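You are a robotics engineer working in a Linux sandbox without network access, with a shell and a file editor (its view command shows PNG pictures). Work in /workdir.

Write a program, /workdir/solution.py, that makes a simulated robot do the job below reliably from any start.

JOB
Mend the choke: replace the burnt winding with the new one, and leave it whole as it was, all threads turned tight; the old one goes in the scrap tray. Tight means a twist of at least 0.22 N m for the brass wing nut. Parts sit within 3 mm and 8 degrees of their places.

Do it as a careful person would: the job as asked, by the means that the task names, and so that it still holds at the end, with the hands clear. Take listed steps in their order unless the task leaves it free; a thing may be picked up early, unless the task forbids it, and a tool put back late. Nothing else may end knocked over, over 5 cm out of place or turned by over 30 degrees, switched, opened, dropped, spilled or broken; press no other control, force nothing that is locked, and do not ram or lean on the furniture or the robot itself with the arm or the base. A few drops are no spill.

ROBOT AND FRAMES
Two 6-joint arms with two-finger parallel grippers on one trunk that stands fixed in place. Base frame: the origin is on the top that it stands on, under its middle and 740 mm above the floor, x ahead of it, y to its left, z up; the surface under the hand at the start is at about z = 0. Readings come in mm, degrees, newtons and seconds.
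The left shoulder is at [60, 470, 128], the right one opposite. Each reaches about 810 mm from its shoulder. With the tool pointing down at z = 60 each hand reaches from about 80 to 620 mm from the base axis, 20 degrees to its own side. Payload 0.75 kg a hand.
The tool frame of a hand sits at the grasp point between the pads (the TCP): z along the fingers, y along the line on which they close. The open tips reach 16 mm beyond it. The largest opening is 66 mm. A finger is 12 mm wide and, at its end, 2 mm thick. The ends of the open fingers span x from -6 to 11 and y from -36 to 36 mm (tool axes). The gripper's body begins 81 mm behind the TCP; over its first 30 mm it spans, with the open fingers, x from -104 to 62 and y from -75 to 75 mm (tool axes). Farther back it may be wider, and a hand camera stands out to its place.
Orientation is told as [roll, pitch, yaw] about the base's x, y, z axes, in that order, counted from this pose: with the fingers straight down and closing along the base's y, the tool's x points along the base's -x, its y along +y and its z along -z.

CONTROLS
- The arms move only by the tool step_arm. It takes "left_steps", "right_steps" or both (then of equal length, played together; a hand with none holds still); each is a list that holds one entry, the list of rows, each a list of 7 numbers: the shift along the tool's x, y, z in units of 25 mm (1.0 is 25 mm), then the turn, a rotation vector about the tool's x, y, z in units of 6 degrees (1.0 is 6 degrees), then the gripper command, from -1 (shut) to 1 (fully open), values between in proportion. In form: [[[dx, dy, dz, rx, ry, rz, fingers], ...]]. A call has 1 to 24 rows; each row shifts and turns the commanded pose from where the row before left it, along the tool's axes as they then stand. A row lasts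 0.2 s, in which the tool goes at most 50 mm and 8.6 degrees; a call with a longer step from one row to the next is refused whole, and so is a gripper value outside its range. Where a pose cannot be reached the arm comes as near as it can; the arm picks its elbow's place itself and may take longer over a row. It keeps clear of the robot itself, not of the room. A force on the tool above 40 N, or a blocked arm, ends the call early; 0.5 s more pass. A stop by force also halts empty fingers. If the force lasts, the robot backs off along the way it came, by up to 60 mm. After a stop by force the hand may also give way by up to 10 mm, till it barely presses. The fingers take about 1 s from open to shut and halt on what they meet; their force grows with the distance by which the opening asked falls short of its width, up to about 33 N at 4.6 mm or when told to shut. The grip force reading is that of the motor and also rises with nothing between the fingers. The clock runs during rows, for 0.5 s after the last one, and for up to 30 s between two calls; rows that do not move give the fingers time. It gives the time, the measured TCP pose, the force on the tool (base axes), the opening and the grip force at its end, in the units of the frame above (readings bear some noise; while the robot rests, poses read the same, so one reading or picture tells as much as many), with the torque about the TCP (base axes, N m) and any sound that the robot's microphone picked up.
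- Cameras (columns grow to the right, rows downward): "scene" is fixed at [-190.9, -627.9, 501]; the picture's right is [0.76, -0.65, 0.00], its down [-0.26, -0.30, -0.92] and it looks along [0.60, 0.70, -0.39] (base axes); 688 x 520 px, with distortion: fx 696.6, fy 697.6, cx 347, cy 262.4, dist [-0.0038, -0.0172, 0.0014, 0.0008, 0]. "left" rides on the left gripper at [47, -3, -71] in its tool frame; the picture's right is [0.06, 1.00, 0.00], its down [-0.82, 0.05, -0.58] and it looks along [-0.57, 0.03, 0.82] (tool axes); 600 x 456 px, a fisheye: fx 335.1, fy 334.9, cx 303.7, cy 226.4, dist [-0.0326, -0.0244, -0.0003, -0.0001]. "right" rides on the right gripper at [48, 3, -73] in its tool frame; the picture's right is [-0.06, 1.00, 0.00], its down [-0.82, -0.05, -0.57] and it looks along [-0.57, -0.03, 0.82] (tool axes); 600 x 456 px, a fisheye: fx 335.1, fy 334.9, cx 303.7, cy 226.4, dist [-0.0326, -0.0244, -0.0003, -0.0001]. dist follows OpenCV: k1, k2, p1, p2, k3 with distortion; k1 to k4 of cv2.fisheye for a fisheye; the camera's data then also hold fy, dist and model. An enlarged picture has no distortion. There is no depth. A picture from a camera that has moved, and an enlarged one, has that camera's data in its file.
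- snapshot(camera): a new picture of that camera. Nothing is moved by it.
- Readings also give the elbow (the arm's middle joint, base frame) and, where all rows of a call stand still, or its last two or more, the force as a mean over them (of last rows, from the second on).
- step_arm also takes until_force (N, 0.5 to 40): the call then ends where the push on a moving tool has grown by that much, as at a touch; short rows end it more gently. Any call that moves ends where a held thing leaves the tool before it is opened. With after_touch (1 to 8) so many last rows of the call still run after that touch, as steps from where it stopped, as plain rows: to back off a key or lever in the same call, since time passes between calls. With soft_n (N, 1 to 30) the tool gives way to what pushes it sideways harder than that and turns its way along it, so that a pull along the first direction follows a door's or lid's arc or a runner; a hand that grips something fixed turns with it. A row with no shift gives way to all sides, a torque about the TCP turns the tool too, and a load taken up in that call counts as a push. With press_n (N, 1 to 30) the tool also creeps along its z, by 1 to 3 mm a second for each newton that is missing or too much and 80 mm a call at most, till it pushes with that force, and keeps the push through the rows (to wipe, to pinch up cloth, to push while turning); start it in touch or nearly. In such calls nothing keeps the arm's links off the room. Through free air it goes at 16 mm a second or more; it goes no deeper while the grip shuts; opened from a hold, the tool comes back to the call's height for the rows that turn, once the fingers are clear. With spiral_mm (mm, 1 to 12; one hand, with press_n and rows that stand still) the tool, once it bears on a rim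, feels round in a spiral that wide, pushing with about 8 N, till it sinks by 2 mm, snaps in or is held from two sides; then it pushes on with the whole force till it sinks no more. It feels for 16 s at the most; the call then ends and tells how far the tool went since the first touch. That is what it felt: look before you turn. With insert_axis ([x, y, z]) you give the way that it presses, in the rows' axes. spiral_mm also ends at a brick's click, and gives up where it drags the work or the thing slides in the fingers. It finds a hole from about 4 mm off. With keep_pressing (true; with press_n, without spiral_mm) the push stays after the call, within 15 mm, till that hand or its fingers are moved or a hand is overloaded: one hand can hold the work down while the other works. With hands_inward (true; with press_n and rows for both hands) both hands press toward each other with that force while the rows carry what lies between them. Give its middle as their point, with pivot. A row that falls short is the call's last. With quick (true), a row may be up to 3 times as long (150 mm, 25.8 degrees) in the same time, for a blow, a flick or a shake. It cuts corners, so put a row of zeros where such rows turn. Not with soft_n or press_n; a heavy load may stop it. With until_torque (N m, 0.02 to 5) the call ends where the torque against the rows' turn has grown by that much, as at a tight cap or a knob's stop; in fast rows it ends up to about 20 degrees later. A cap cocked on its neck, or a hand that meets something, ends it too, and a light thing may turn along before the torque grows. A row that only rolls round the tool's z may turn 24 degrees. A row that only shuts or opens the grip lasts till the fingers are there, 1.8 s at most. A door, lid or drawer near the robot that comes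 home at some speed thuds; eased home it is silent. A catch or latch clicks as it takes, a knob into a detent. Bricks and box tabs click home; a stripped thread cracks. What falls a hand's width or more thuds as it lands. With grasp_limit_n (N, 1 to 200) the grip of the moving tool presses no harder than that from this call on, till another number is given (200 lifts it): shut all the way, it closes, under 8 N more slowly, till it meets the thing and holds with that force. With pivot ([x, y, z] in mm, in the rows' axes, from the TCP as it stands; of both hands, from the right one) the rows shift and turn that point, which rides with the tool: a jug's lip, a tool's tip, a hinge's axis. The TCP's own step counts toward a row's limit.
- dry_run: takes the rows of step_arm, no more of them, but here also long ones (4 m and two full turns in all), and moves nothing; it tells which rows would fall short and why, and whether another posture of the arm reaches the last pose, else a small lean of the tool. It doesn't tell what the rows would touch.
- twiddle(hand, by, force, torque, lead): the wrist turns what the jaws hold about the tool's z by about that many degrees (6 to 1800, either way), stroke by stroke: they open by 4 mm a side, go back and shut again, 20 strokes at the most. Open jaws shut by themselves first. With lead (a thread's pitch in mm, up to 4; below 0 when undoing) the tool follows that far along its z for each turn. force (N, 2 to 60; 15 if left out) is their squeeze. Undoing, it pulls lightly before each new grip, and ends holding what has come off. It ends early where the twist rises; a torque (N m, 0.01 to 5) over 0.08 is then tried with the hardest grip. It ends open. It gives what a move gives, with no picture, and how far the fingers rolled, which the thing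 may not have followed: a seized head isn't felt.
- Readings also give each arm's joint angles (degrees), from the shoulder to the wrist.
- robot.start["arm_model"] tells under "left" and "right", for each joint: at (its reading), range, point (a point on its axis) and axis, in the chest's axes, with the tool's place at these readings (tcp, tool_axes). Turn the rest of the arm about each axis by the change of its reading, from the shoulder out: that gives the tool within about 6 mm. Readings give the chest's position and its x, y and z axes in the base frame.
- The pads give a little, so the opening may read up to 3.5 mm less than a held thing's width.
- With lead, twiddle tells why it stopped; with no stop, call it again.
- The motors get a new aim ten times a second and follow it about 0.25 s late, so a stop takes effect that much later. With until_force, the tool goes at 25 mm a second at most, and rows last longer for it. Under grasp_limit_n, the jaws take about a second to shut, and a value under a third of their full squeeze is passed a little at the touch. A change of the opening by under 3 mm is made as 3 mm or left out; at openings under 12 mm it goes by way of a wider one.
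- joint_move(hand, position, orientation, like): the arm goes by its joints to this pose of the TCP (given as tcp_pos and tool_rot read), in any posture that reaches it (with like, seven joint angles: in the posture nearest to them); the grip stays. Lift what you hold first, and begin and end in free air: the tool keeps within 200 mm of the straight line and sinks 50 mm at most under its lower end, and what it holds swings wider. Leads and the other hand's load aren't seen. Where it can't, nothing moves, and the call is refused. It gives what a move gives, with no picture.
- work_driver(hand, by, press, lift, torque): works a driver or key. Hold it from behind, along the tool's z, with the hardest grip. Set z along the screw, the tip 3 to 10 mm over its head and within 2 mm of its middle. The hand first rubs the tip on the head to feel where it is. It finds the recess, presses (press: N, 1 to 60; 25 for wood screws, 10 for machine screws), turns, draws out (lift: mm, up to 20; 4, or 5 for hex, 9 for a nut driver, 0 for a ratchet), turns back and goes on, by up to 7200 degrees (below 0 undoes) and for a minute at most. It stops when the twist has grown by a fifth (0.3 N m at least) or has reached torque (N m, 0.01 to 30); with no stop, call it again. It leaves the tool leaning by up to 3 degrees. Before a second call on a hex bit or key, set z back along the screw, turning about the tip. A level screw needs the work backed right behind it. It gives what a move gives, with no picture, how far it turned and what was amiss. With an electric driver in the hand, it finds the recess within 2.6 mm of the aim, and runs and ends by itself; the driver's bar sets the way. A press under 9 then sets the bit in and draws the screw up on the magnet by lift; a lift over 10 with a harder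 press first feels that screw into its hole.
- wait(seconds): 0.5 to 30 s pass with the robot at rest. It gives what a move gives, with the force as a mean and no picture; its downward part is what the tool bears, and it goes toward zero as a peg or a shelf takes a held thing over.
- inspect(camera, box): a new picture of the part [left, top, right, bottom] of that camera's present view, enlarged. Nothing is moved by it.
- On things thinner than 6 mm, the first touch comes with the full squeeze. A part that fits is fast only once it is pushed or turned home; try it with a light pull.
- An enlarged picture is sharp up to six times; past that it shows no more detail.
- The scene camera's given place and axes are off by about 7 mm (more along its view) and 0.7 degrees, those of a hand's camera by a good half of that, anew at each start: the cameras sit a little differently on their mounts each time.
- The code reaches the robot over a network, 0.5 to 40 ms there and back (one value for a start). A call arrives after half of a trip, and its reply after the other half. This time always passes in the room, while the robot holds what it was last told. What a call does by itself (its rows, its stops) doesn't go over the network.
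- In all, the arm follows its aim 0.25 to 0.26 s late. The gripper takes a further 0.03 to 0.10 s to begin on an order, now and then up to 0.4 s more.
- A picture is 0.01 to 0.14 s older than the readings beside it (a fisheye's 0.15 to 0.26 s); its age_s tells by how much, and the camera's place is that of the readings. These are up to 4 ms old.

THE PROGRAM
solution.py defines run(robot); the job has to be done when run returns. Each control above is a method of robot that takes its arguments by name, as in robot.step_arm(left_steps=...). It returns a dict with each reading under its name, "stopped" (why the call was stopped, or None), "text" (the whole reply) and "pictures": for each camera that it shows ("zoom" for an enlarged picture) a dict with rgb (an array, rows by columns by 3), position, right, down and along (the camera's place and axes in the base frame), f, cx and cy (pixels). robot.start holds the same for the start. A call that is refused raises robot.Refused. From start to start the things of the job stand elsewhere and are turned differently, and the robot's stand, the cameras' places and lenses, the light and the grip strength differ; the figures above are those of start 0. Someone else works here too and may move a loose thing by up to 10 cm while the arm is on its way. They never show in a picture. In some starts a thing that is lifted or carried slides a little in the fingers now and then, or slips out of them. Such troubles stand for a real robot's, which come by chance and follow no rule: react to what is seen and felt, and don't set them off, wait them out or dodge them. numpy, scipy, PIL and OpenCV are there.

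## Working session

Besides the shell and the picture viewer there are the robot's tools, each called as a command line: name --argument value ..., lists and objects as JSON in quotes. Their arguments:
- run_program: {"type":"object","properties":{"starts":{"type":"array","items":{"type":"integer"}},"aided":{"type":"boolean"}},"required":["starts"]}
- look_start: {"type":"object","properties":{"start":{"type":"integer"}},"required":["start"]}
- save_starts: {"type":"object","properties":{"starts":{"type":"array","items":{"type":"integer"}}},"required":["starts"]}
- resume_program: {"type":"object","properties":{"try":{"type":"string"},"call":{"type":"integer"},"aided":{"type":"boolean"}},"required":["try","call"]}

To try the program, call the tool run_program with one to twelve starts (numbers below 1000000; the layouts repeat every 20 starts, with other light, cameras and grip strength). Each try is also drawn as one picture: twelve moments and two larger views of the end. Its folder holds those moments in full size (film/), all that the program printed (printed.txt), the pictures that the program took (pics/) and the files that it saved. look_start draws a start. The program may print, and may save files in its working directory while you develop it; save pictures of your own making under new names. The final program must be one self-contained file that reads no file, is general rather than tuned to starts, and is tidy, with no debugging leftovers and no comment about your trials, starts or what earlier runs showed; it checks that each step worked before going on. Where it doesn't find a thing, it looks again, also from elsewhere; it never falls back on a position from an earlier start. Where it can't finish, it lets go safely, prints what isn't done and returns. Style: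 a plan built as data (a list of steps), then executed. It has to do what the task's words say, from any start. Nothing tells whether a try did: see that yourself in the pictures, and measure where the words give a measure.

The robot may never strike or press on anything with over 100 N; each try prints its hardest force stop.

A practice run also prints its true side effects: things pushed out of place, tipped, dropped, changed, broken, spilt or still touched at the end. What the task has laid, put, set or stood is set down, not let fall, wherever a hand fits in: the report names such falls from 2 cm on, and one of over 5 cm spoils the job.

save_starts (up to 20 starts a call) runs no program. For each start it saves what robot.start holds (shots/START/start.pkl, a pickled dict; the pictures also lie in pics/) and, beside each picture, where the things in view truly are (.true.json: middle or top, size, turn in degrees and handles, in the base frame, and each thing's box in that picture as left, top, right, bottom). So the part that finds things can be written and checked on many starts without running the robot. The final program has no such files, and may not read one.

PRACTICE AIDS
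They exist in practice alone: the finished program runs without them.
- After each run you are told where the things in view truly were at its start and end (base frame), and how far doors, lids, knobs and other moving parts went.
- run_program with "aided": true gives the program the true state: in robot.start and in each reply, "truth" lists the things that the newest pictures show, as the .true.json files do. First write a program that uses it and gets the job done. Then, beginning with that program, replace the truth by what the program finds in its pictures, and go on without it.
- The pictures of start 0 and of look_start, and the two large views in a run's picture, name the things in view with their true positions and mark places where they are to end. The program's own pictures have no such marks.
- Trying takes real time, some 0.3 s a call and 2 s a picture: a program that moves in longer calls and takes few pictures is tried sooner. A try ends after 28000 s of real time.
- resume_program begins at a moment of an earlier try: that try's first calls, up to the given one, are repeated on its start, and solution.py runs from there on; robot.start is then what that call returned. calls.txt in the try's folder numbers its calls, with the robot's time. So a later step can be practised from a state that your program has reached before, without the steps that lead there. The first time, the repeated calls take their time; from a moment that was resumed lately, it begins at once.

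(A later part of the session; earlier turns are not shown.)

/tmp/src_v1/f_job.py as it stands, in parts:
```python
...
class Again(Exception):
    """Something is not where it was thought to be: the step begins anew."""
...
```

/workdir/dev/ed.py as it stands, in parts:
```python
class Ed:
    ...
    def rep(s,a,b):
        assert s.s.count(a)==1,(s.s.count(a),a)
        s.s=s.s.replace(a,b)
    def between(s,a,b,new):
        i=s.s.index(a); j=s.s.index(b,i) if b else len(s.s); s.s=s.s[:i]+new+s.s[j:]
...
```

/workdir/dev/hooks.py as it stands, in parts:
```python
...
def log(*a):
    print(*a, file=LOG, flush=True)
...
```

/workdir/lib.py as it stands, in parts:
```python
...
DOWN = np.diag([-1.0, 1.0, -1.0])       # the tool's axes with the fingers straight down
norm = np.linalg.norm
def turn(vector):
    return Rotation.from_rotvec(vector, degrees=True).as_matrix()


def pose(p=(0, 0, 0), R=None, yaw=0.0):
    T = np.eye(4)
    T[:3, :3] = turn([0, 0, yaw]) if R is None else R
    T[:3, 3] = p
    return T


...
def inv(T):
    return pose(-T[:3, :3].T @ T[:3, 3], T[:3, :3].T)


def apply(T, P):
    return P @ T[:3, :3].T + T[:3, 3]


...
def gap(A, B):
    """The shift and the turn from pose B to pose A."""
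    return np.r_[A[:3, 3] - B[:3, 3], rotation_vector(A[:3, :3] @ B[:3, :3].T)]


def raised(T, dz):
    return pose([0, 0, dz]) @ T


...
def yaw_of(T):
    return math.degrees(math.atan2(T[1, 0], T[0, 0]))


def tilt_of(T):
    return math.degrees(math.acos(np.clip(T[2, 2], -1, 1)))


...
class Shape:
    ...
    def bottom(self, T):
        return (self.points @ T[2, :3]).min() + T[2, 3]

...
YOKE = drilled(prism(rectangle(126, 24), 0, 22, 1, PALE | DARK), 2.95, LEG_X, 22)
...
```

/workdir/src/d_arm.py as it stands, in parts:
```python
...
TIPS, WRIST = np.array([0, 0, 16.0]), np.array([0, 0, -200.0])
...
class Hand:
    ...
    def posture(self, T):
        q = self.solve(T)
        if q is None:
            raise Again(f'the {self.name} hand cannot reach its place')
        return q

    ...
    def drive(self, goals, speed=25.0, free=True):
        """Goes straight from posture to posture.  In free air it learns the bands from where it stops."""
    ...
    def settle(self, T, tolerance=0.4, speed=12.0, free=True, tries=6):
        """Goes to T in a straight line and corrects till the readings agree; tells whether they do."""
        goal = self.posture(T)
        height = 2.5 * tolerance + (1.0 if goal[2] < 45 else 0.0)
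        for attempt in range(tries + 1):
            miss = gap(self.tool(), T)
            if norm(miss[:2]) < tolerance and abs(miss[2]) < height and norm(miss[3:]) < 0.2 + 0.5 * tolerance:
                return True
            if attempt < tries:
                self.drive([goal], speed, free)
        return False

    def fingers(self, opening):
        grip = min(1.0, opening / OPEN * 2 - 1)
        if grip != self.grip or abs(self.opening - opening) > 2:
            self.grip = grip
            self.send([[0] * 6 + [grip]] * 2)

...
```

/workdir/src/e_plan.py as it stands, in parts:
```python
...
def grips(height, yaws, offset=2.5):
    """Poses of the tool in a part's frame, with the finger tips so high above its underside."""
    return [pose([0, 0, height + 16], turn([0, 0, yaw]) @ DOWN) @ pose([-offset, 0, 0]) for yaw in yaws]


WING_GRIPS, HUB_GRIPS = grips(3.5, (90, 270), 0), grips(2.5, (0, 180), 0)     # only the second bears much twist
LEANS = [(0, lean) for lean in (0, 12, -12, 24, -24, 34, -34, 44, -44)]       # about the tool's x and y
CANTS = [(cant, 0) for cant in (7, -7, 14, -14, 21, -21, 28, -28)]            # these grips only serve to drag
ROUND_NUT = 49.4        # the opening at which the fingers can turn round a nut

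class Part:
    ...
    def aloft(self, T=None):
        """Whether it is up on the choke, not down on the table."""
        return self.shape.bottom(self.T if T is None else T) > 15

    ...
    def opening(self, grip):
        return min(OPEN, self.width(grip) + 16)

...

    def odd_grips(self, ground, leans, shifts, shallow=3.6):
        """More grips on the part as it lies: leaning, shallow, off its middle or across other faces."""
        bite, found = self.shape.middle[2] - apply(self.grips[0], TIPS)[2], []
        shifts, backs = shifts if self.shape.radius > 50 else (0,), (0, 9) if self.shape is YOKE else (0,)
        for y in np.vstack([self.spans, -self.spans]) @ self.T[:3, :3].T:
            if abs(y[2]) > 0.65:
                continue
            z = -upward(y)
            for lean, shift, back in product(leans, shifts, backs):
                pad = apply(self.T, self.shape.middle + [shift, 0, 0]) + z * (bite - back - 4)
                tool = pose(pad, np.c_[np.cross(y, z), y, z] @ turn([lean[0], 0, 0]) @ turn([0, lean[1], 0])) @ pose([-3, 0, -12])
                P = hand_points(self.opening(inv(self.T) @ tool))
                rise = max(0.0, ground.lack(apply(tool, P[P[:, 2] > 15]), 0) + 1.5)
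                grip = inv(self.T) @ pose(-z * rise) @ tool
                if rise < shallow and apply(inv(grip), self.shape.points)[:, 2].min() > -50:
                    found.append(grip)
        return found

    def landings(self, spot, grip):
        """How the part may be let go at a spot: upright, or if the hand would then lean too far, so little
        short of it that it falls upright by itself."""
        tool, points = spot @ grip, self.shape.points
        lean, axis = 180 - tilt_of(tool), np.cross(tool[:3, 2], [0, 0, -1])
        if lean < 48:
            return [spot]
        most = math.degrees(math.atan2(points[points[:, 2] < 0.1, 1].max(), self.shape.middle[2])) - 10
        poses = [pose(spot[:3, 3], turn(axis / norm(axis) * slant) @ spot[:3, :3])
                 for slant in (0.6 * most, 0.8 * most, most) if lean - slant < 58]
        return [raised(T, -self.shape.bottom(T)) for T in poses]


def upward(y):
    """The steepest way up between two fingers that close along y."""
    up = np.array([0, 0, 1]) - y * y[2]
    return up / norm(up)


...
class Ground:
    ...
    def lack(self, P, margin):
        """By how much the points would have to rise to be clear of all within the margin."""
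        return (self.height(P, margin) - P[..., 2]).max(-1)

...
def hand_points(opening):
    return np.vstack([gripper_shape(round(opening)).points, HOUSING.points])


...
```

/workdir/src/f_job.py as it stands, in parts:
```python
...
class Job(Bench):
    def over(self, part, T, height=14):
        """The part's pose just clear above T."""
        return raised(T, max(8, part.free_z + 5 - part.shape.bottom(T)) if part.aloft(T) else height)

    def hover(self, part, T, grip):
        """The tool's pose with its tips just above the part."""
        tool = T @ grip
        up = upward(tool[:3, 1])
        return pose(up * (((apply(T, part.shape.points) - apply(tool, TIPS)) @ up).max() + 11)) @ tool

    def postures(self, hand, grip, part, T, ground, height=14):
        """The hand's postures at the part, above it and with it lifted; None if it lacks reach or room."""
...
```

```bash
cd /workdir; cat dev/hooks.py; cat dev/drops.py; cat dev/show.sh; cat dev/plan.py; cat dev/t10.py
```

```text
# ======== dev hooks
import time, pickle
np.set_printoptions(precision=2, suppress=True, linewidth=200)
LOG = open('log.txt', 'w')
def log(*a):
    print(*a, file=LOG, flush=True)
def overlay(sight, items, blinds=(), name=None):
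    ims = []
    for v in sight.views:
        im = v.image.clip(0,255).astype(np.uint8).copy()
        for k, (sh, T) in enumerate(items):
            P, H, W = sight.pieces(v, sh, T, list(blinds)+[(s,t,0) for s,t in items if t is not T])
            for a, b in zip(sight.pixels(v, apply(T, P-H*.4)), sight.pixels(v, apply(T, P+H*.4))):
                cv2.line(im, tuple((a*16).astype(int)), tuple((b*16).astype(int)), [(0,255,0),(0,255,255),(255,0,255)][min(k,2)], 1, cv2.LINE_AA, 4)
        ims.append(cv2.copyMakeBorder(im, 0, 600-im.shape[0], 0, 0, 0))
    im = np.hstack(ims)
    if name: cv2.imwrite(name, im[...,::-1])
    return im
_drive = Hand.drive
def drive(self, goals, speed=25.0, free=True):
    q0 = self.q
    r = None
    try: _drive(self, goals, speed, free)
    except Again as e: r = e
    g = lambda a,b: gap(self.chain.forward(a)[0], self.chain.forward(b)[0])
    log('   drive', self.name[0], 't=%.0f'%self.reply['t'], 'mv', g(goals[-1],q0)[:3].round(1), 'miss', g(self.q,goals[-1]), 'dq', self.q-goals[-1], 'bias', self.bias, 'band', self.band, 'F', self.reply[self.name+'_force'], r or '')
    if r: raise r
Hand.drive = drive
CNT=[0]; CORE_T=[None]
def fmt(a):
    return '%.2f'%a if isinstance(a,(float,np.floating)) else a
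def note(*a, sight=None, job=None, hand=None, part=None, fit=None, looks=None):
    a=[fmt(v) for v in a]
    if sight is not None:
        CNT[0]+=1; name='o%03d.jpg'%CNT[0]; a.append(name)
        tn={'left nut':'brass','right nut':'brass','left bush':'white','right bush':'white','bar':'clamp','yoke':'laminated','new winding':'winding','burnt winding':'burnt','tray':'scrap'}[part.name]
        c=apply(fit.T,part.shape.middle); core=[t for t in TRUTH[0] or [] if t['name']=='choke core']
        tr=[t for t in TRUTH[0] or [] if t['name'].startswith(tn) and 'centre' in t]
        if core: CORE_T[0]=pose(np.array(core[0]['centre'])*[1,1,0],yaw=-90+((core[0]['yaw']+180)%180-90))
        if tr and CORE_T[0] is not None:
            c=apply(CORE_T[0]@inv(job.choke),c); t=min(tr,key=lambda t:norm(t['centre']-c)); a+=['err',(c-t['centre']).round(1),'ttilt',t['tilt']]
        overlay(sight,[(CORE,job.choke),(part.shape,fit.T)],job.blinds(hand,part,CORE),name)
        a+=['at',fit.T[:3,3].round(1),'yaw %.1f tilt %.1f'%(yaw_of(fit.T),tilt_of(fit.T))]
        if part.hand and part.grips: a+=['held',gap(inv(hand.tool())@fit.T,min((inv(g) for g in part.grips),key=lambda g:norm(gap(inv(hand.tool())@fit.T,g)[3:])))]
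        DATA.append(dict(name=name,part=part.name,T=fit.T,camera=sight.camera,choke=job.choke,tool=hand.tool(),opening=hand.opening,held=bool(part.hand),hand=hand.name,
            things={p.name:p.where() for p in job.parts.values() if not p.lost},truth=TRUTH[0],call=ROBOT[0].n,pics=[v.raw for v in sight.views]))
        if looks: DATA[-1]['looks']=[dict(camera=s.camera,pics=[v.raw for v in s.views],tool=b[0][1]) for s,b in looks]
    log(*a)
DATA=[]; CALLS=[]; TRUTH=[None]; ROBOT=[None]
_vinit=View.__init__
def vinit(self,picture):
    _vinit(self,picture); self.raw={k:(cv2.imencode('.jpg',v,[cv2.IMWRITE_JPEG_QUALITY,97,cv2.IMWRITE_JPEG_SAMPLING_FACTOR,cv2.IMWRITE_JPEG_SAMPLING_FACTOR_444])[1] if k=='rgb' else v) for k,v in picture.items()}
View.__init__=vinit
class Counter:
    def __init__(s,robot): s.r=robot; s.start=robot.start; s.n=0; s.t=0; ROBOT[0]=s; s.Refused=robot.Refused
    def __getattr__(s,k):
        f=getattr(s.r,k)
        def g(**kw):
            s.n+=1; r=f(**kw); CALLS.append((k,kw,{a:b for a,b in r.items() if a not in('pictures','text')})); s.t=r.get('t',0) or s.t
            if r.get('truth'): TRUTH[0]=r['truth']
            if r.get('stopped') or 'sound' in r['text'].lower() or 'heard' in r['text'].lower(): log('  !!',s.n,k,r['stopped'],'|',' '.join(l for l in r['text'].split('\n') if not l.startswith(('left_','right_','chest')))[:400])
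            return r
        return g

_carry=Job.carry_out
def carry(self,*a):
    log('STEP',*a,'call',ROBOT[0].n,'t',ROBOT[0].t); return _carry(self,*a)
Job.carry_out=carry
_run=run
def run(robot):
    import traceback
    try: _run(Counter(robot))
    except Exception:
        log(traceback.format_exc()); print(traceback.format_exc()[-300:])
    log('END call',ROBOT[0].n,'t',ROBOT[0].t)
    pickle.dump(DATA,open('data.pkl','wb')); pickle.dump(CALLS,open('calls.pkl','wb'))

# ======== drop harness
LOOKS=[]; ST=dict(drop=False)
_ev=Evidence.__init__; _rum=Job.rummage; EV=[]
def ev(self,sight,blinds):
    _ev(self,sight,blinds); EV.append(dict(camera=sight.camera,pics=[sight.views[0].raw],tool=blinds[0][1],opening=66))
Evidence.__init__=ev
def rum(job,part,points,last):
    EV.clear(); F=_rum(job,part,points,last)
    common=dict(part=part.name,last=last,choke=job.choke,things={p.name:p.where() for p in job.parts.values() if not p.lost},F=F)
    LOOKS.append([{**e,**common} for e in EV]); log('  looks',len(LOOKS)-1,len(EV)); return F
Job.rummage=rum
class Dropped(Exception): pass
RNG=[None]
def drop(job,part,T):
    hand=part.hand; rng=RNG[0]; over=raised(job.over(part,T),6)
    for _ in range(20):
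        a=rng.choice([-90,90])+(rng.uniform(-90,90) if part.shape.radius<30 else rng.normal()*3); u=rng.uniform(2,90) if rng.random()<0.7 else rng.uniform(0,10)
        D=pose(job.choke[:3,:3]@turn([0,0,a])@[u,0,0])@over@pose(yaw=rng.normal())
        q=hand.solve(D@inv(part.held))
        if q is not None and q[2]>20: break
    job.travel(hand,D@inv(part.held)); hand.settle(D@inv(part.held),1.5)
    log('DROP',part.name,(inv(job.choke)@part.where())[:3,3].round())
    job.let_go(part); hand.send([[0]*6+[hand.grip]]*5); part.lost=True
    raise Dropped
_fit_in=Job.fit_in
Job.fit_in=lambda job,part,T: drop(job,part,T) if ST['drop'] else _fit_in(job,part,T)
def dropper(job,part):
    seat=job.choke@part.seat
    ST['drop']=True
    try:
        if part.lost: job.recover()
        job.bring(part,[seat@pose(yaw=y) for y in ((0,180,90,-90) if part.shape in (NUT,BUSH) else (0,180))],lambda:False)
    except Dropped:
        job.recover()
    finally: ST['drop']=False
Job.dropper=dropper
def D_(n,k): return [('dropper',n)]*k
DPLAN=PLAN[:7]+D_('bar',3)+[('park','bar')]+D_('yoke',3)+[('park','yoke')]+D_('burnt winding',1)+[('scrap','burnt winding')]+D_('new winding',2)+[('seat','new winding')]+D_('yoke',1)+[('seat','yoke')]+D_('bar',2)+[('seat','bar')]+D_('left nut',1)+D_('right bush',1)+[('seat','right bush'),('seat','left bush'),('seat','left nut'),('clear',)]
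def _run(robot):
    job=Job(robot); RNG[0]=np.random.default_rng(int(abs(robot.start['left_tcp_pos'][0])*100))
    for k,step in enumerate(DPLAN):
        try: job.carry_out(*step)
        except Failed as why:
            log('FAILED',step,why); print('failed',k,step,why); break
        finally: pickle.dump(LOOKS,open('looks.pkl','wb'))
#!/bin/bash
# show.sh run... : the trouble lines of the logs from the first DROP / slip on
for r in "$@"; do echo == $r; grep -E "^STEP|^DROP|AGAIN|FAILED|^move|^drag|examined|Traceback|left the tool|force" /workdir/runs/$r/log.txt | sed -n '/DROP\|left the tool\|AGAIN/,$p' | sed 's/  */ /g; s/; the commanded.*//' | cut -c1-150; done
from data import *
import lib
lib.note=lambda *a,**k:None
class Fake:
    class Refused(Exception): pass
    def __init__(s,n): s.start=pickle.load(open(f'/workdir/shots/{n%20}/start.pkl','rb'))
def job_of(run,name):
    d=load(run)[name]; job=Job(Fake(int(run.split('start')[1])))
    job.choke=d['choke']
    for n,T in d['things'].items():
        p=job.parts[n]; p.T,p.lost=T,False
    return job
# parts lying parallel beside the choke
from t6 import *
for run in sys.argv[1:]:
  for pn in ('bar','yoke','new winding'):
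    job=job_of(run,'o004'); import io,contextlib
    for st in PLAN:
        if st==('seat',pn): break
        if st[0] not in('park','scrap','seat'): continue
        p=job.parts[st[1]]
        goals=[] if st[0]=='park' else trays(job) if st[0]=='scrap' else seats(job,p)
        for _ in range(3):
            with contextlib.redirect_stdout(io.StringIO()): T=show(job,p,goals)
            p.T=T
            if not goals or any(T is g for g in goals): break
    p=job.parts[pn]
    for y in {'bar':(30,40,55,70,85),'yoke':(40,48,55,62,70,80),'new winding':(50,58,67,80)}[pn]:
      for sg in (1,-1):
        p.T=job.choke@pose([3,y*sg,3.8*(y<42+(pn!='bar')*10)],yaw=1); print(y*sg,end=' '); show(job,p,seats(job,p))
```

```bash
cd /workdir; ls runs | tail -12; dev/show.sh 022_start74 022_start72 | head -90
```

```text
020_start54
020_start55
020_start56
020_start57
020_start58
020_start59
021_start53
021_start60
022_start61
022_start62
022_start72
022_start74
== 022_start74
DROP bar [ -1. -2. 141.]
 examined bar 0.77 0.77 o052.jpg err [-0.6 -1. -0. ] ttilt 11 at [318. 28.7 126.4] yaw 89.1 tilt 169.2
STEP dropper bar call 313 t 490.2
move bar left [320.42 31. 96. ] -91.94 slant 0.00 lean 10.78 0.00
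DROP bar [ 4. 63. 135.]
 examined bar 0.91 0.91 o056.jpg err [ 0.7 -0. 0. ] ttilt 0 at [384.4 24.9 0.5] yaw -90.7 tilt 6.4
STEP dropper bar call 352 t 559.9
drag bar left [384.44 24.88 1.45] [434.41 23.19 1.45] grip [-86.23 5.63 20.36] lean 21.65
 !! 382 step_arm stopped in row 3 (left hand): the force on the tool passed its limit at 42 N (the readings are from after the stop)
AGAIN the left hand was stopped
drag bar right [383.68 26.06 1.55] [426.11 -0.39 1.55] grip [85.87 4.3 22.46] lean 20.83
AGAIN the fingers missed the bar
drag bar right [381.3 25.79 0.49] [423.73 -0.66 0.49] grip [86.03 4.3 22.77] lean 20.96
AGAIN the fingers missed the bar
drag bar right [376.74 25.32 1.09] [419.17 -1.13 1.09] grip [86.11 4.3 21.81] lean 21.02
AGAIN the fingers missed the bar
drag bar right [374.73 24.49 1.08] [417.16 -1.96 1.08] grip [86.11 4.3 21.76] lean 20.96
AGAIN the fingers missed the bar
AGAIN no hand can take the bar
AGAIN no hand can take the bar
AGAIN no hand can take the bar
FAILED ('dropper', 'bar') no hand can take the bar
== 022_start72
DROP bar [ -1. -52. 138.]
 examined bar 0.91 0.91 o052.jpg err [0.5 1.6 0.4] ttilt 0 at [289.5 -35.5 0.9] yaw -89.6 tilt 1.2
STEP dropper bar call 310 t 490.4
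drag bar left [289.45 -35.46 0.89] [247.07 -8.93 0.89] grip [ 3.21 -4.3 22.79] lean 22.02
AGAIN the fingers missed the bar
drag bar left [288.11 -36.36 1.62] [245.72 -9.84 1.62] grip [ 2.85 -4.3 21.82] lean 20.98
AGAIN the fingers missed the bar
drag bar left [297.58 -36.52 1.95] [255.19 -10. 1.95] grip [-86.2 -5.63 21.8 ] lean 27.79
AGAIN the fingers missed the bar
drag bar left [300.76 -37.66 0.86] [250.79 -35.88 0.86] grip [-86.13 -4.3 21.87] lean 20.94
AGAIN the fingers missed the bar
drag bar left [297.55 -39.07 0.58] [255.16 -12.55 0.58] grip [-93.29 0. 22.28] lean 34.00
move bar left [190. 30. 0.] -89.74 slant 0.00 lean 24.00 24.05
move bar right [352.75 -40.24 96. ] -92.04 slant 0.00 lean 0.05 0.00
DROP bar [ 1. 19. 142.]
 examined bar 0.85 0.85 o077.jpg err [ 1.2 0.5 -1.4] ttilt 0 at [451.7 -42.3 -0.8] yaw -82.4 tilt 10.3
STEP dropper bar call 472 t 745.6
move bar right [ 220. -270. 0.] -82.37 slant 0.00 lean 44.93 42.61
move bar right [352.75 -40.24 96. ] -92.04 slant 0.00 lean 0.21 0.00
DROP bar [ 1. 26. 137.]
 examined bar 0.86 0.86 o087.jpg err [ 0.7 0.5 -2.8] ttilt 0 at [431.3 -45.9 -2.2] yaw -80.8 tilt 13.0
STEP park bar call 542 t 856.1
STEP dropper yoke call 542 t 856.1
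move yoke right [352.75 -40.24 74. ] -92.04 slant 0.00 lean 0.00 0.00
DROP yoke [ 1. 33. 96.]
 examined yoke 0.73 0.73 o091.jpg err [ 0. 0.7 -0.8] ttilt 165 at [391. -39.2 27.9] yaw 86.2 tilt 165.4
STEP dropper yoke call 583 t 920.1
AGAIN no hand can take the yoke
AGAIN no hand can take the yoke
AGAIN no hand can take the yoke
AGAIN no hand can take the yoke
AGAIN no hand can take the yoke
AGAIN no hand can take the yoke
AGAIN no hand can take the yoke
AGAIN no hand can take the yoke
FAILED ('dropper', 'yoke') no hand can take the yoke
```

```bash
cd /workdir; grep -n -B22 -A3 '!! 382' runs/022_start74/log.txt | sed 's/  */ /g' | cut -c1-230; grep -E "^STEP" runs/022_start72/log.txt | tail -4;  grep -A12 "^DROP yoke" runs/022_start72/log.txt | cut -c1-200; tail -5 runs/022_start72/calls.txt; cat dev/data.py
```

```text
354- drive l t=572 mv [ -8.5 -0.7 -17.8] miss [ 2.67 -0.24 3.02 -0.36 -0.41 0.49] dq [-0.22 -0.26 -0.23 0.1 -0.13 0.23] bias [-0.08 0.87 -0.04 0.19 0.06 -0.15] band [0.13 1.07 0.38 0.13 0.1 0.15] F [-1.5, 1.7, 2.0] 
355- drive l t=573 mv [-2.7 0.2 -3. ] miss [ 2.45 -0.3 3. -0.31 -0.35 0.41] dq [-0.2 -0.2 -0.32 0.09 -0.01 0.21] bias [-0. 1. 0.05 0.13 0.12 -0.21] band [0.14 1.13 0.41 0.14 0.11 0.15] F [-4.0, 7.2, 1.4] 
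356- drive l t=574 mv [-2.4 0.3 -3. ] miss [ 2.44 -0.28 2.94 -0.37 -0.41 0.47] dq [-0.21 -0.29 -0.15 0.1 -0.18 0.21] bias [ 0.06 1.18 0.06 0.07 0.13 -0.26] band [0.15 1.17 0.43 0.14 0.11 0.15] F [1.4, 1.3, 4.8] 
357- drive l t=576 mv [-2.4 0.3 -2.9] miss [ 2.38 -0.1 3.01 -0.51 -0.39 0.14] dq [-0.21 -0.31 -0.13 0.09 -0.15 -0.16] bias [ 0.12 1.32 0.15 0.03 0.17 -0.23] band [0.16 1.21 0.44 0.14 0.12 0.15] F [9.4, -7.0, 6.9] 
358- drive l t=577 mv [-2.4 0.1 -3. ] miss [ 2.32 -0.08 3.03 -0.54 -0.44 0.12] dq [-0.2 -0.37 -0.03 0.07 -0.24 -0.19] bias [ 0.16 1.46 0.24 0.01 0.22 -0.19] band [0.16 1.24 0.45 0.15 0.12 0.16] F [6.3, -2.5, 6.4] 
359- drive l t=578 mv [-2.3 0.1 -3. ] miss [ 2.3 -0.02 3.04 -0.46 -0.38 0.07] dq [-0.19 -0.29 -0.17 0.05 -0.08 -0.18] bias [ 0.19 1.52 0.22 0. 0.21 -0.15] band [0.16 1.25 0.45 0.15 0.12 0.17] F [6.6, -3.4, 7.1] 
360- locate 0.67 317.57 [-0.26 -0.12 -0.4 -0.12 0.25 0.07]
361- see bar 0.73 223.78 [-0.06 -0.03 -0.04 -0.02 -0.12 -0.04] o059.jpg err [0.4 1.2 1. ] ttilt 0 at [383.7 26.1 1.5] yaw -90.9 tilt 0.5
362- drive l t=580 mv [-2.5 -0.1 -3.3] miss [ 2.64 0.09 3.15 -0.44 -0.34 0.16] dq [-0.24 -0.23 -0.29 0.08 0.01 -0.11] bias [ 0.24 1.66 0.35 -0. 0.23 -0.14] band [0.17 1.27 0.45 0.15 0.11 0.17] F [2.4, 1.6, 7.0] 
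363- drive l t=582 mv [-2.6 -0.1 -3.2] miss [ 2.55 0.11 3.23 -0.34 -0.38 0.18] dq [-0.21 -0.24 -0.29 0. 0.03 -0.02] bias [ 0.27 1.81 0.45 -0.01 0.21 -0.14] band [0.17 1.3 0.46 0.15 0.12 0.17] F [-2.2, 4.8, 7.0] 
364- drive l t=583 mv [-2.5 -0.1 -3.2] miss [ 2.67 0.09 3.16 -0.31 -0.41 0.27] dq [-0.21 -0.24 -0.3 -0.01 0. 0.07] bias [ 0.31 1.97 0.54 -0.01 0.2 -0.14] band [0.17 1.33 0.46 0.15 0.12 0.17] F [10.3, -5.7, 11.4] 
365- drive l t=584 mv [-2.7 -0.1 -3.2] miss [ 2.67 0.08 3.16 -0.37 -0.37 0.24] dq [-0.23 -0.24 -0.29 0.04 -0. 0. ] bias [ 0.34 2.13 0.62 -0.02 0.19 -0.14] band [0.17 1.35 0.46 0.15 0.12 0.17] F [5.5, -2.1, 11.5] 
366- drive l t=586 mv [-2.7 -0.1 -3.2] miss [ 2.65 0.13 3.23 -0.35 -0.38 0.22] dq [-0.22 -0.24 -0.3 0.02 0.02 0.01] bias [ 0.38 2.29 0.71 -0.02 0.18 -0.14] band [0.17 1.38 0.47 0.15 0.12 0.17] F [-0.9, 4.8, 11.1] 
367- drive l t=587 mv [-2.6 -0.1 -3.2] miss [ 2.71 0.2 3.16 -0.41 -0.31 0.26] dq [-0.26 -0.23 -0.28 0.1 0.01 -0.03] bias [ 0.42 2.44 0.8 -0.03 0.17 -0.14] band [0.18 1.4 0.47 0.15 0.12 0.17] F [12.6, -5.4, 14.7] 
368- drive l t=588 mv [-2.7 -0.2 -3.2] miss [ 2.55 0.24 3.17 -0.5 -0.34 0.2 ] dq [-0.26 -0.33 -0.11 0.11 -0.11 -0.15] bias [ 0.46 2.61 0.85 -0.06 0.16 -0.13] band [0.18 1.43 0.47 0.15 0.12 0.17] F [13.4, -6.3, 16.3] 
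369- drive l t=589 mv [-2.5 -0.2 -3.2] miss [ 2.46 0.17 3.34 -0.45 -0.36 0.17] dq [-0.23 -0.32 -0.16 0.08 -0.05 -0.12] bias [ 0.5 2.78 0.95 -0.07 0.21 -0.11] band [0.18 1.46 0.48 0.15 0.12 0.17] F [-0.4, 5.4, 11.8] 
370- drive l t=591 mv [-2.5 -0.2 -3.3] miss [ 2.68 0.18 3.18 -0.39 -0.44 0.24] dq [-0.23 -0.31 -0.18 0.01 -0.1 -0.02] bias [ 0.53 2.96 1.05 -0.07 0.26 -0.11] band [0.18 1.48 0.48 0.15 0.12 0.17] F [15.4, -6.7, 18.1] 
371- drive l t=592 mv [-2.7 -0.2 -3.2] miss [ 2.54 0.19 3.18 -0.42 -0.39 0.27] dq [-0.24 -0.33 -0.11 0.06 -0.12 -0.03] bias [ 0.57 3.13 1.12 -0.07 0.3 -0.11] band [0.18 1.5 0.48 0.15 0.13 0.17] F [12.4, -3.9, 18.2] 
372- drive l t=593 mv [-2.5 -0.2 -3.2] miss [ 2.43 0.29 3.25 -0.42 -0.35 0.27] dq [-0.25 -0.34 -0.1 0.09 -0.09 -0.03] bias [ 0.61 3.31 1.2 -0.1 0.33 -0.11] band [0.18 1.5 0.49 0.15 0.13 0.17] F [10.9, -1.7, 19.0] 
373- drive l t=595 mv [-2.4 -0.3 -3.3] miss [ 2.54 0.35 3.25 -0.47 -0.35 0.2 ] dq [-0.26 -0.34 -0.11 0.09 -0.09 -0.13] bias [ 0.65 3.49 1.28 -0.12 0.36 -0.1 ] band [0.18 1.5 0.49 0.15 0.13 0.17] F [9.5, -2.0, 19.2] 
374- drive l t=596 mv [-2.5 -0.4 -3.2] miss [ 2.54 0.35 3.25 -0.47 -0.35 0.2 ] dq [-0.26 -0.34 -0.11 0.09 -0.09 -0.13] bias [ 0.69 3.67 1.37 -0.14 0.38 -0.08] band [0.18 1.5 0.49 0.15 0.13 0.18] F [9.3, -0.5, 20.9] 
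375- drive l t=597 mv [-2.5 -0.4 -3.2] miss [ 2.54 0.35 3.16 -0.46 -0.35 0.2 ] dq [-0.26 -0.33 -0.11 0.09 -0.09 -0.13] bias [ 0.73 3.84 1.46 -0.16 0.41 -0.06] band [0.18 1.5 0.49 0.15 0.13 0.18] F [12.6, -3.0, 23.7] 
376: !! 382 step_arm stopped in row 3 (left hand): the force on the tool passed its limit at 42 N (the readings are from after the stop); the commanded pose is now the measured one | t: 598.4 left joints allow a turn about the too
377- drive l t=598 mv [-2.5 -0.4 -3.2] miss [ 2.66 0.02 3.11 -0.59 -0.41 0.29] dq [-0.27 -0.38 -0.01 0.16 -0.28 -0.12] bias [ 0.73 3.84 1.46 -0.16 0.41 -0.06] band [0.18 1.5 0.49 0.15 0.13 0.18] F [9.7, -6.5, 5.2] the left hand wa
378-AGAIN the left hand was stopped
379- drive l t=602 mv [-78.4 -67.1 199.2] miss [ -5.52 -1.83 -31.24 4.15 1.8 -0.84] dq [ 0.85 2.58 1.8 -0.5 0.12 -0.1 ] bias [ 0.72 3.17 1.06 -0.19 0.31 -0.06] band [0.18 1.5 0.53 0.15 0.13 0.18] F [9.0, -15.3, 6.6] 
STEP dropper bar call 472 t 745.6
STEP park bar call 542 t 856.1
STEP dropper yoke call 542 t 856.1
STEP dropper yoke call 583 t 920.1
DROP yoke [ 1. 33. 96.]
   drive r t=889 mv [-43.4 -16.8 105.5] miss [ 1.13  2.59 -9.57 -0.59  0.58  0.02] dq [ 0.02  1.17 -0.21  0.12 -0.14  0.04] bias [-0.04  0.81  0.27  0.18 -0.16 -0.26] band [0.11 1.1  0.4  0.13 0.22 0.
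  locate 0.74 176.03 [-0.96  0.05 -0.91 -0.11 -0.24 -0.08]
   drive r t=893 mv [ 19.9 -17.6   8.6] miss [ 0.41  1.89 -4.47 -0.36  0.35 -0.05] dq [ 0.08  1.02 -0.97  0.05  0.45  0.17] bias [-0.05  0.46  0.31  0.16 -0.15 -0.29] band [0.11 1.12 0.4  0.13 0.22 0.
  locate 0.74 125.08 [-0.68  0.35 -0.07 -0.02  0.06  0.01]
   drive r t=896 mv [-12.9   6.9   4.4] miss [-0.79  0.38 -1.58 -0.09  0.19  0.32] dq [ 0.06 -0.05  0.41  0.1  -0.17 -0.23] bias [-0.07  0.4   0.25  0.16 -0.14 -0.23] band [0.11 1.13 0.39 0.13 0.22 0.
  locate 0.76 238.64 [ 0.4  -0.09  0.35 -0.12  0.11  0.05]
   drive r t=902 mv [ 22.8 -16.4   1.8] miss [ 0.71  0.68 -1.04 -0.09 -0.04 -0.27] dq [ 0.02  0.42 -0.57 -0.09  0.19  0.26] bias [-0.08  0.32  0.29  0.16 -0.13 -0.27] band [0.11 1.11 0.39 0.13 0.22 0.
  locate 0.72 177.20 [ 0.31 -0.15 -1.16  0.24 -0.23 -0.31]
  rummage [1.07 0.94 0.76 0.55] [[395. -39.  17.]
 [393. -40.  18.]
 [392. -41.  17.]
 [352. -42.  81.]]
593 933.3 s snapshot
594 935.1 s step_arm
595 935.1 s snapshot
596 937.0 s step_arm
597 937.0 s snapshot
import os; os.environ['OMP_NUM_THREADS']='1'
import sys; sys.path.insert(0,'/workdir')
import pickle, numpy as np, cv2
from lib import *
np.set_printoptions(precision=2, suppress=True, linewidth=200)
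def load(run):
    return {d['name'][:-4]:d for d in pickle.load(open(f'/workdir/runs/{run}/data.pkl','rb'))}
def sight_of(d):
    if 'sight' not in d:
        vs=[View({**p,'rgb':cv2.imdecode(p['rgb'],1)}) for p in d['pics']]
        s=Sight(vs[0],d['camera']); s.views=vs; d['sight']=s
    return d['sight']
def blinds_of(d,*but):
    P=make_parts()
    b=[(gripper_shape(round(d['opening'])),d['tool'],1.2)]+[(P[n].shape,T,0) for n,T in d['things'].items() if n not in but]
    return b if 'core' in but or d['choke'] is None else b+[(CORE,d['choke'],0)]
def overlay(sight, items, blinds=(), k=1, views=None):
    ims = []
    for v in views or sight.views:
        im = cv2.resize(v.image.clip(0,255).astype(np.uint8),None,fx=k,fy=k,interpolation=cv2.INTER_CUBIC)
        for i, (sh, T) in enumerate(items):
            P, H, W = sight.pieces(v, sh, T, list(blinds)+[(s,t,0) for s,t in items if t is not T])
            for a, b in zip(sight.pixels(v, apply(T, P-H*.3)), sight.pixels(v, apply(T, P+H*.3))):
                cv2.line(im, tuple((((a+.5)*k-.5)*16).astype(int)), tuple((((b+.5)*k-.5)*16).astype(int)), [(0,255,0),(0,255,255),(255,0,255)][min(i,2)], 1, cv2.LINE_AA, 4)
        ims.append(cv2.copyMakeBorder(im, 0, int(600*k)-im.shape[0], 0, 0, 0))
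    return np.hstack(ims)
def save(ims,cols=2,name='/tmp/m.png'):
    h=max(i.shape[0] for i in ims); w=max(i.shape[1] for i in ims)
    ims=[cv2.copyMakeBorder(i,0,h-i.shape[0],0,w-i.shape[1],0) for i in ims]
    while len(ims)%cols: ims.append(ims[0]*0)
    cv2.imwrite(name,np.vstack([np.hstack(ims[i:i+cols]) for i in range(0,len(ims),cols)])[...,::-1])
def scan(recs, make, x0, steps, doubt, but=None, T=None, rounds=3):
    """coordinate search on shape parameters"""
    def f(x):
        sh=make(*x); tot=0
        for d in recs:
            s=sight_of(d); t=d['T'] if T is None else T(d)
            fit=s.refine(s.views,sh,t,t,doubt,blinds_of(d,but or d['part']),widths=(2,1.2)); tot+=fit.score
        return tot/len(recs)
    x=np.array(x0,float); best=f(x); st=np.array(steps,float)
    for r in range(rounds):
        for i in range(len(x)):
            if not st[i]: continue
            for sg in (1,-1):
                imp=False
                while True:
                    y=x.copy(); y[i]+=sg*st[i]; v=f(y)
                    if v>best+1e-5: x,best,imp=y,v,True
                    else: break
                if imp: break
        st/=2
    return x,best
```

```bash
cd /workdir; cat > /tmp/blk.py <<'E'
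import re,glob,numpy as np
for f in sorted(glob.glob('/workdir/runs/02[012]_*/log.txt')):
    seq=[];out=[]
    for n,l in enumerate(open(f)):
        m=re.match(r'\s+drive (\w) t=(\d+) mv \[(.*?)\] miss \[(.*?)\]',l)
        if not m: seq=[]; continue
        mv=np.array(m[3].split(),float); ms=np.array(m[4].split(),float)[:3]
        if seq and np.abs(mv+seq[-1]).max()<0.15: seq.append(ms)
        else: seq=[ms]
        s=[np.linalg.norm(x) for x in seq]
        if len(s)>=3 and s[-1]>max(1.5,0.8*s[-3]): out.append((n+1,np.round(s[-3:],1).tolist()))
    print(f.split('/')[3],len(out),out[:4])
E
python3 /tmp/blk.py
```

```text
020_start47 18 [(145, [0.9, 1.4, 1.6]), (230, [0.9, 2.1, 1.9]), (231, [2.1, 1.9, 1.8]), (443, [1.1, 1.4, 1.6])]
020_start48 20 [(308, [1.7, 1.7, 1.6]), (374, [2.6, 0.6, 2.3]), (375, [0.6, 2.3, 1.6]), (437, [2.7, 2.0, 2.4])]
020_start49 7 [(410, [1.6, 2.3, 2.1]), (419, [1.0, 0.8, 1.5]), (420, [0.8, 1.5, 1.5]), (439, [2.4, 1.4, 2.2])]
020_start51 25 [(184, [2.1, 1.3, 5.5]), (185, [1.3, 5.5, 4.8]), (187, [4.8, 4.2, 4.2]), (274, [2.5, 2.7, 4.0])]
020_start52 14 [(151, [2.0, 2.6, 1.8]), (152, [2.6, 1.8, 2.1]), (275, [1.8, 2.7, 1.8]), (276, [2.7, 1.8, 3.0])]
020_start53 0 []
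020_start54 1 [(297, [1.5, 1.5, 3.0])]
020_start55 10 [(241, [1.9, 2.5, 6.5]), (428, [0.4, 1.4, 2.7]), (429, [1.4, 2.7, 2.0]), (469, [0.5, 1.9, 3.4])]
020_start56 7 [(283, [1.3, 1.3, 2.3]), (621, [1.5, 1.3, 2.6]), (635, [0.5, 1.2, 2.5]), (642, [1.7, 2.5, 2.0])]
020_start57 13 [(334, [1.3, 0.7, 1.7]), (366, [1.2, 1.8, 1.7]), (381, [1.3, 0.9, 1.8]), (415, [2.4, 1.5, 2.6])]
020_start58 32 [(187, [2.3, 3.7, 7.7]), (188, [3.7, 7.7, 3.4]), (252, [5.4, 4.7, 5.3]), (356, [2.5, 3.0, 3.6])]
020_start59 27 [(271, [0.8, 0.6, 2.2]), (296, [1.6, 1.9, 1.6]), (297, [1.9, 1.6, 1.8]), (378, [1.8, 0.7, 2.0])]
021_start53 2 [(433, [0.7, 0.6, 1.7]), (653, [1.6, 2.8, 2.7])]
021_start60 4 [(416, [1.2, 1.6, 1.7]), (417, [1.6, 1.7, 1.6]), (418, [1.7, 1.6, 1.7]), (577, [2.8, 2.3, 2.5])]
022_start61 23 [(187, [2.5, 1.6, 2.6]), (188, [1.6, 2.6, 2.1]), (227, [1.1, 2.0, 1.5]), (228, [2.0, 1.5, 2.1])]
022_start62 5 [(47, [1.1, 1.2, 1.9]), (388, [0.8, 0.8, 1.8]), (389, [0.8, 1.8, 2.3]), (390, [1.8, 2.3, 1.7])]
022_start72 9 [(365, [2.0, 2.0, 2.0]), (366, [2.0, 2.0, 2.0]), (367, [2.0, 2.0, 1.9]), (398, [1.4, 3.0, 1.6])]
022_start74 17 [(356, [4.0, 3.9, 3.8]), (357, [3.9, 3.8, 3.8]), (358, [3.8, 3.8, 3.8]), (359, [3.8, 3.8, 3.8])]
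```

```bash
cd /workdir; sed -i 's/if len(s)>=3 and s\[-1\]>max(1.5,0.8\*s\[-3\]):/if len(s)>=4 and s[-1]>1.8 and np.linalg.norm(np.ptp(seq[-4:],axis=0))<0.6:/; s/s\[-3:\]/s[-4:]/' /tmp/blk.py; python3 /tmp/blk.py
```

```text
020_start47 0 []
020_start48 0 []
020_start49 0 []
020_start51 0 []
020_start52 0 []
020_start53 0 []
020_start54 0 []
020_start55 0 []
020_start56 0 []
020_start57 0 []
020_start58 0 []
020_start59 0 []
021_start53 0 []
021_start60 0 []
022_start61 0 []
022_start62 0 []
022_start72 2 [(366, [2.0, 2.0, 2.0, 2.0]), (367, [2.0, 2.0, 2.0, 1.9])]
022_start74 14 [(357, [4.0, 3.9, 3.8, 3.8]), (358, [3.9, 3.8, 3.8, 3.8]), (359, [3.8, 3.8, 3.8, 3.8]), (365, [4.1, 4.1, 4.1, 4.1])]
```

```bash
cd /workdir; cp -r src src_v2; python3 - <<'E'
import sys; sys.path.insert(0,'dev')
from ed import Ed
with Ed('src/d_arm.py') as e:
    e.between("        goal = self.posture(T)\n        height", "    def fingers(", '''        goal, learnt, misses = self.posture(T), (self.bias, self.band), []
        height = 2.5 * tolerance + (1.0 if goal[2] < 45 else 0.0)
        for attempt in range(tries + 1):
            miss = gap(self.tool(), T)
            if norm(miss[:2]) < tolerance and abs(miss[2]) < height and norm(miss[3:]) < 0.2 + 0.5 * tolerance:
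                return True
            misses.append(miss[:3])
            if free and attempt > 3 and norm(miss[:3]) > 1.8 and norm(np.ptp(misses[-4:], axis=0)) < 0.6:
                self.bias, self.band = learnt
                raise Again(f'the {self.name} hand is held up')
            if attempt < tries:
                self.drive([goal], speed, free)
        return False

''')
with Ed('src/e_plan.py') as e:
    e.rep("""LEANS = [(0, lean) for lean in (0, 12, -12, 24, -24, 34, -34, 44, -44)]       # about the tool's x and y
CANTS = [(cant, 0) for cant in (7, -7, 14, -14, 21, -21, 28, -28)]            # these grips only serve to drag
""", """LEANS = [0, 12, -12, 24, -24, 34, -34, 44, -44]                               # about the line between the fingers
""")
    e.between("    def odd_grips(", "    def landings(", '''    def odd_grips(self, ground, leans=LEANS):
        """More grips on the part as it lies: leaning, shallow, off its middle or across other faces."""
        bite, found = self.shape.middle[2] - apply(self.grips[0], TIPS)[2], []
        shifts, backs = (0, 22, -22) if self.shape.radius > 50 else (0,), (0, 9) if self.shape is YOKE else (0,)
        for y in np.vstack([self.spans, -self.spans]) @ self.T[:3, :3].T:
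            if abs(y[2]) > 0.65:
                continue
            z = -upward(y)
            for lean, shift, back in product(leans, shifts, backs):
                pad = apply(self.T, self.shape.middle + [shift, 0, 0]) + z * (bite - back - 4)
                tool = pose(pad, np.c_[np.cross(y, z), y, z] @ turn([0, lean, 0])) @ pose([-3, 0, -12])
                P = hand_points(self.opening(inv(self.T) @ tool))
                rise = max(0.0, ground.lack(apply(tool, P[P[:, 2] > 15]), 0) + 1.5)
                grip = inv(self.T) @ pose(-z * rise) @ tool
                if rise < 3.6 and apply(inv(grip), self.shape.points)[:, 2].min() > -50:
                    found.append(grip)
        return found

    def touches(self):
        """Poses of the tool with its shut finger tips on top of the part as it lies."""
        P, middle = apply(self.T, self.shape.points), apply(self.T, self.shape.middle)
        middle[2] = P[np.argsort(norm((P - middle)[:, :2], axis=1))[:15], 2].max()
        return [pose(middle, turn([0, 0, yaw_of(self.T) + yaw]) @ DOWN @ turn([0, lean, 0])) @ pose([-3, 0, -16])
                for lean in LEANS for yaw in (90, -90, 0, 180)]

''')
with Ed('src/f_job.py') as e:
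    e.between("    def over(", "    def hover(", '''    def over(self, part, T, height=14):
        """The part's pose just clear above T.  On the choke it is levelled, lest it jam on a stud."""
        if not part.aloft(T):
            return raised(T, height)
        if tilt_of(T) < 25:
            low = min(apply(T, part.shape.points), key=lambda p: p[2])
            height = 8 + 2 * (T[2, 3] - low[2])
            T = pose(low, turn(np.degrees(np.cross(T[:3, 2], [0, 0, 1])))) @ pose(-low) @ T
        return raised(T, max(min(height, 14), part.free_z + 5 - part.shape.bottom(T)))

''')
E
grep -n "def between" -A8 dev/ed.py
```

```text
6:    def between(s,a,b,new):
7-        i=s.s.index(a); j=s.s.index(b,i) if b else len(s.s); s.s=s.s[:i]+new+s.s[j:]
8-    def __enter__(s): return s
9-    def __exit__(s,e,*a):
10-        if e is None: open(s.p,'w').write(s.s)
```

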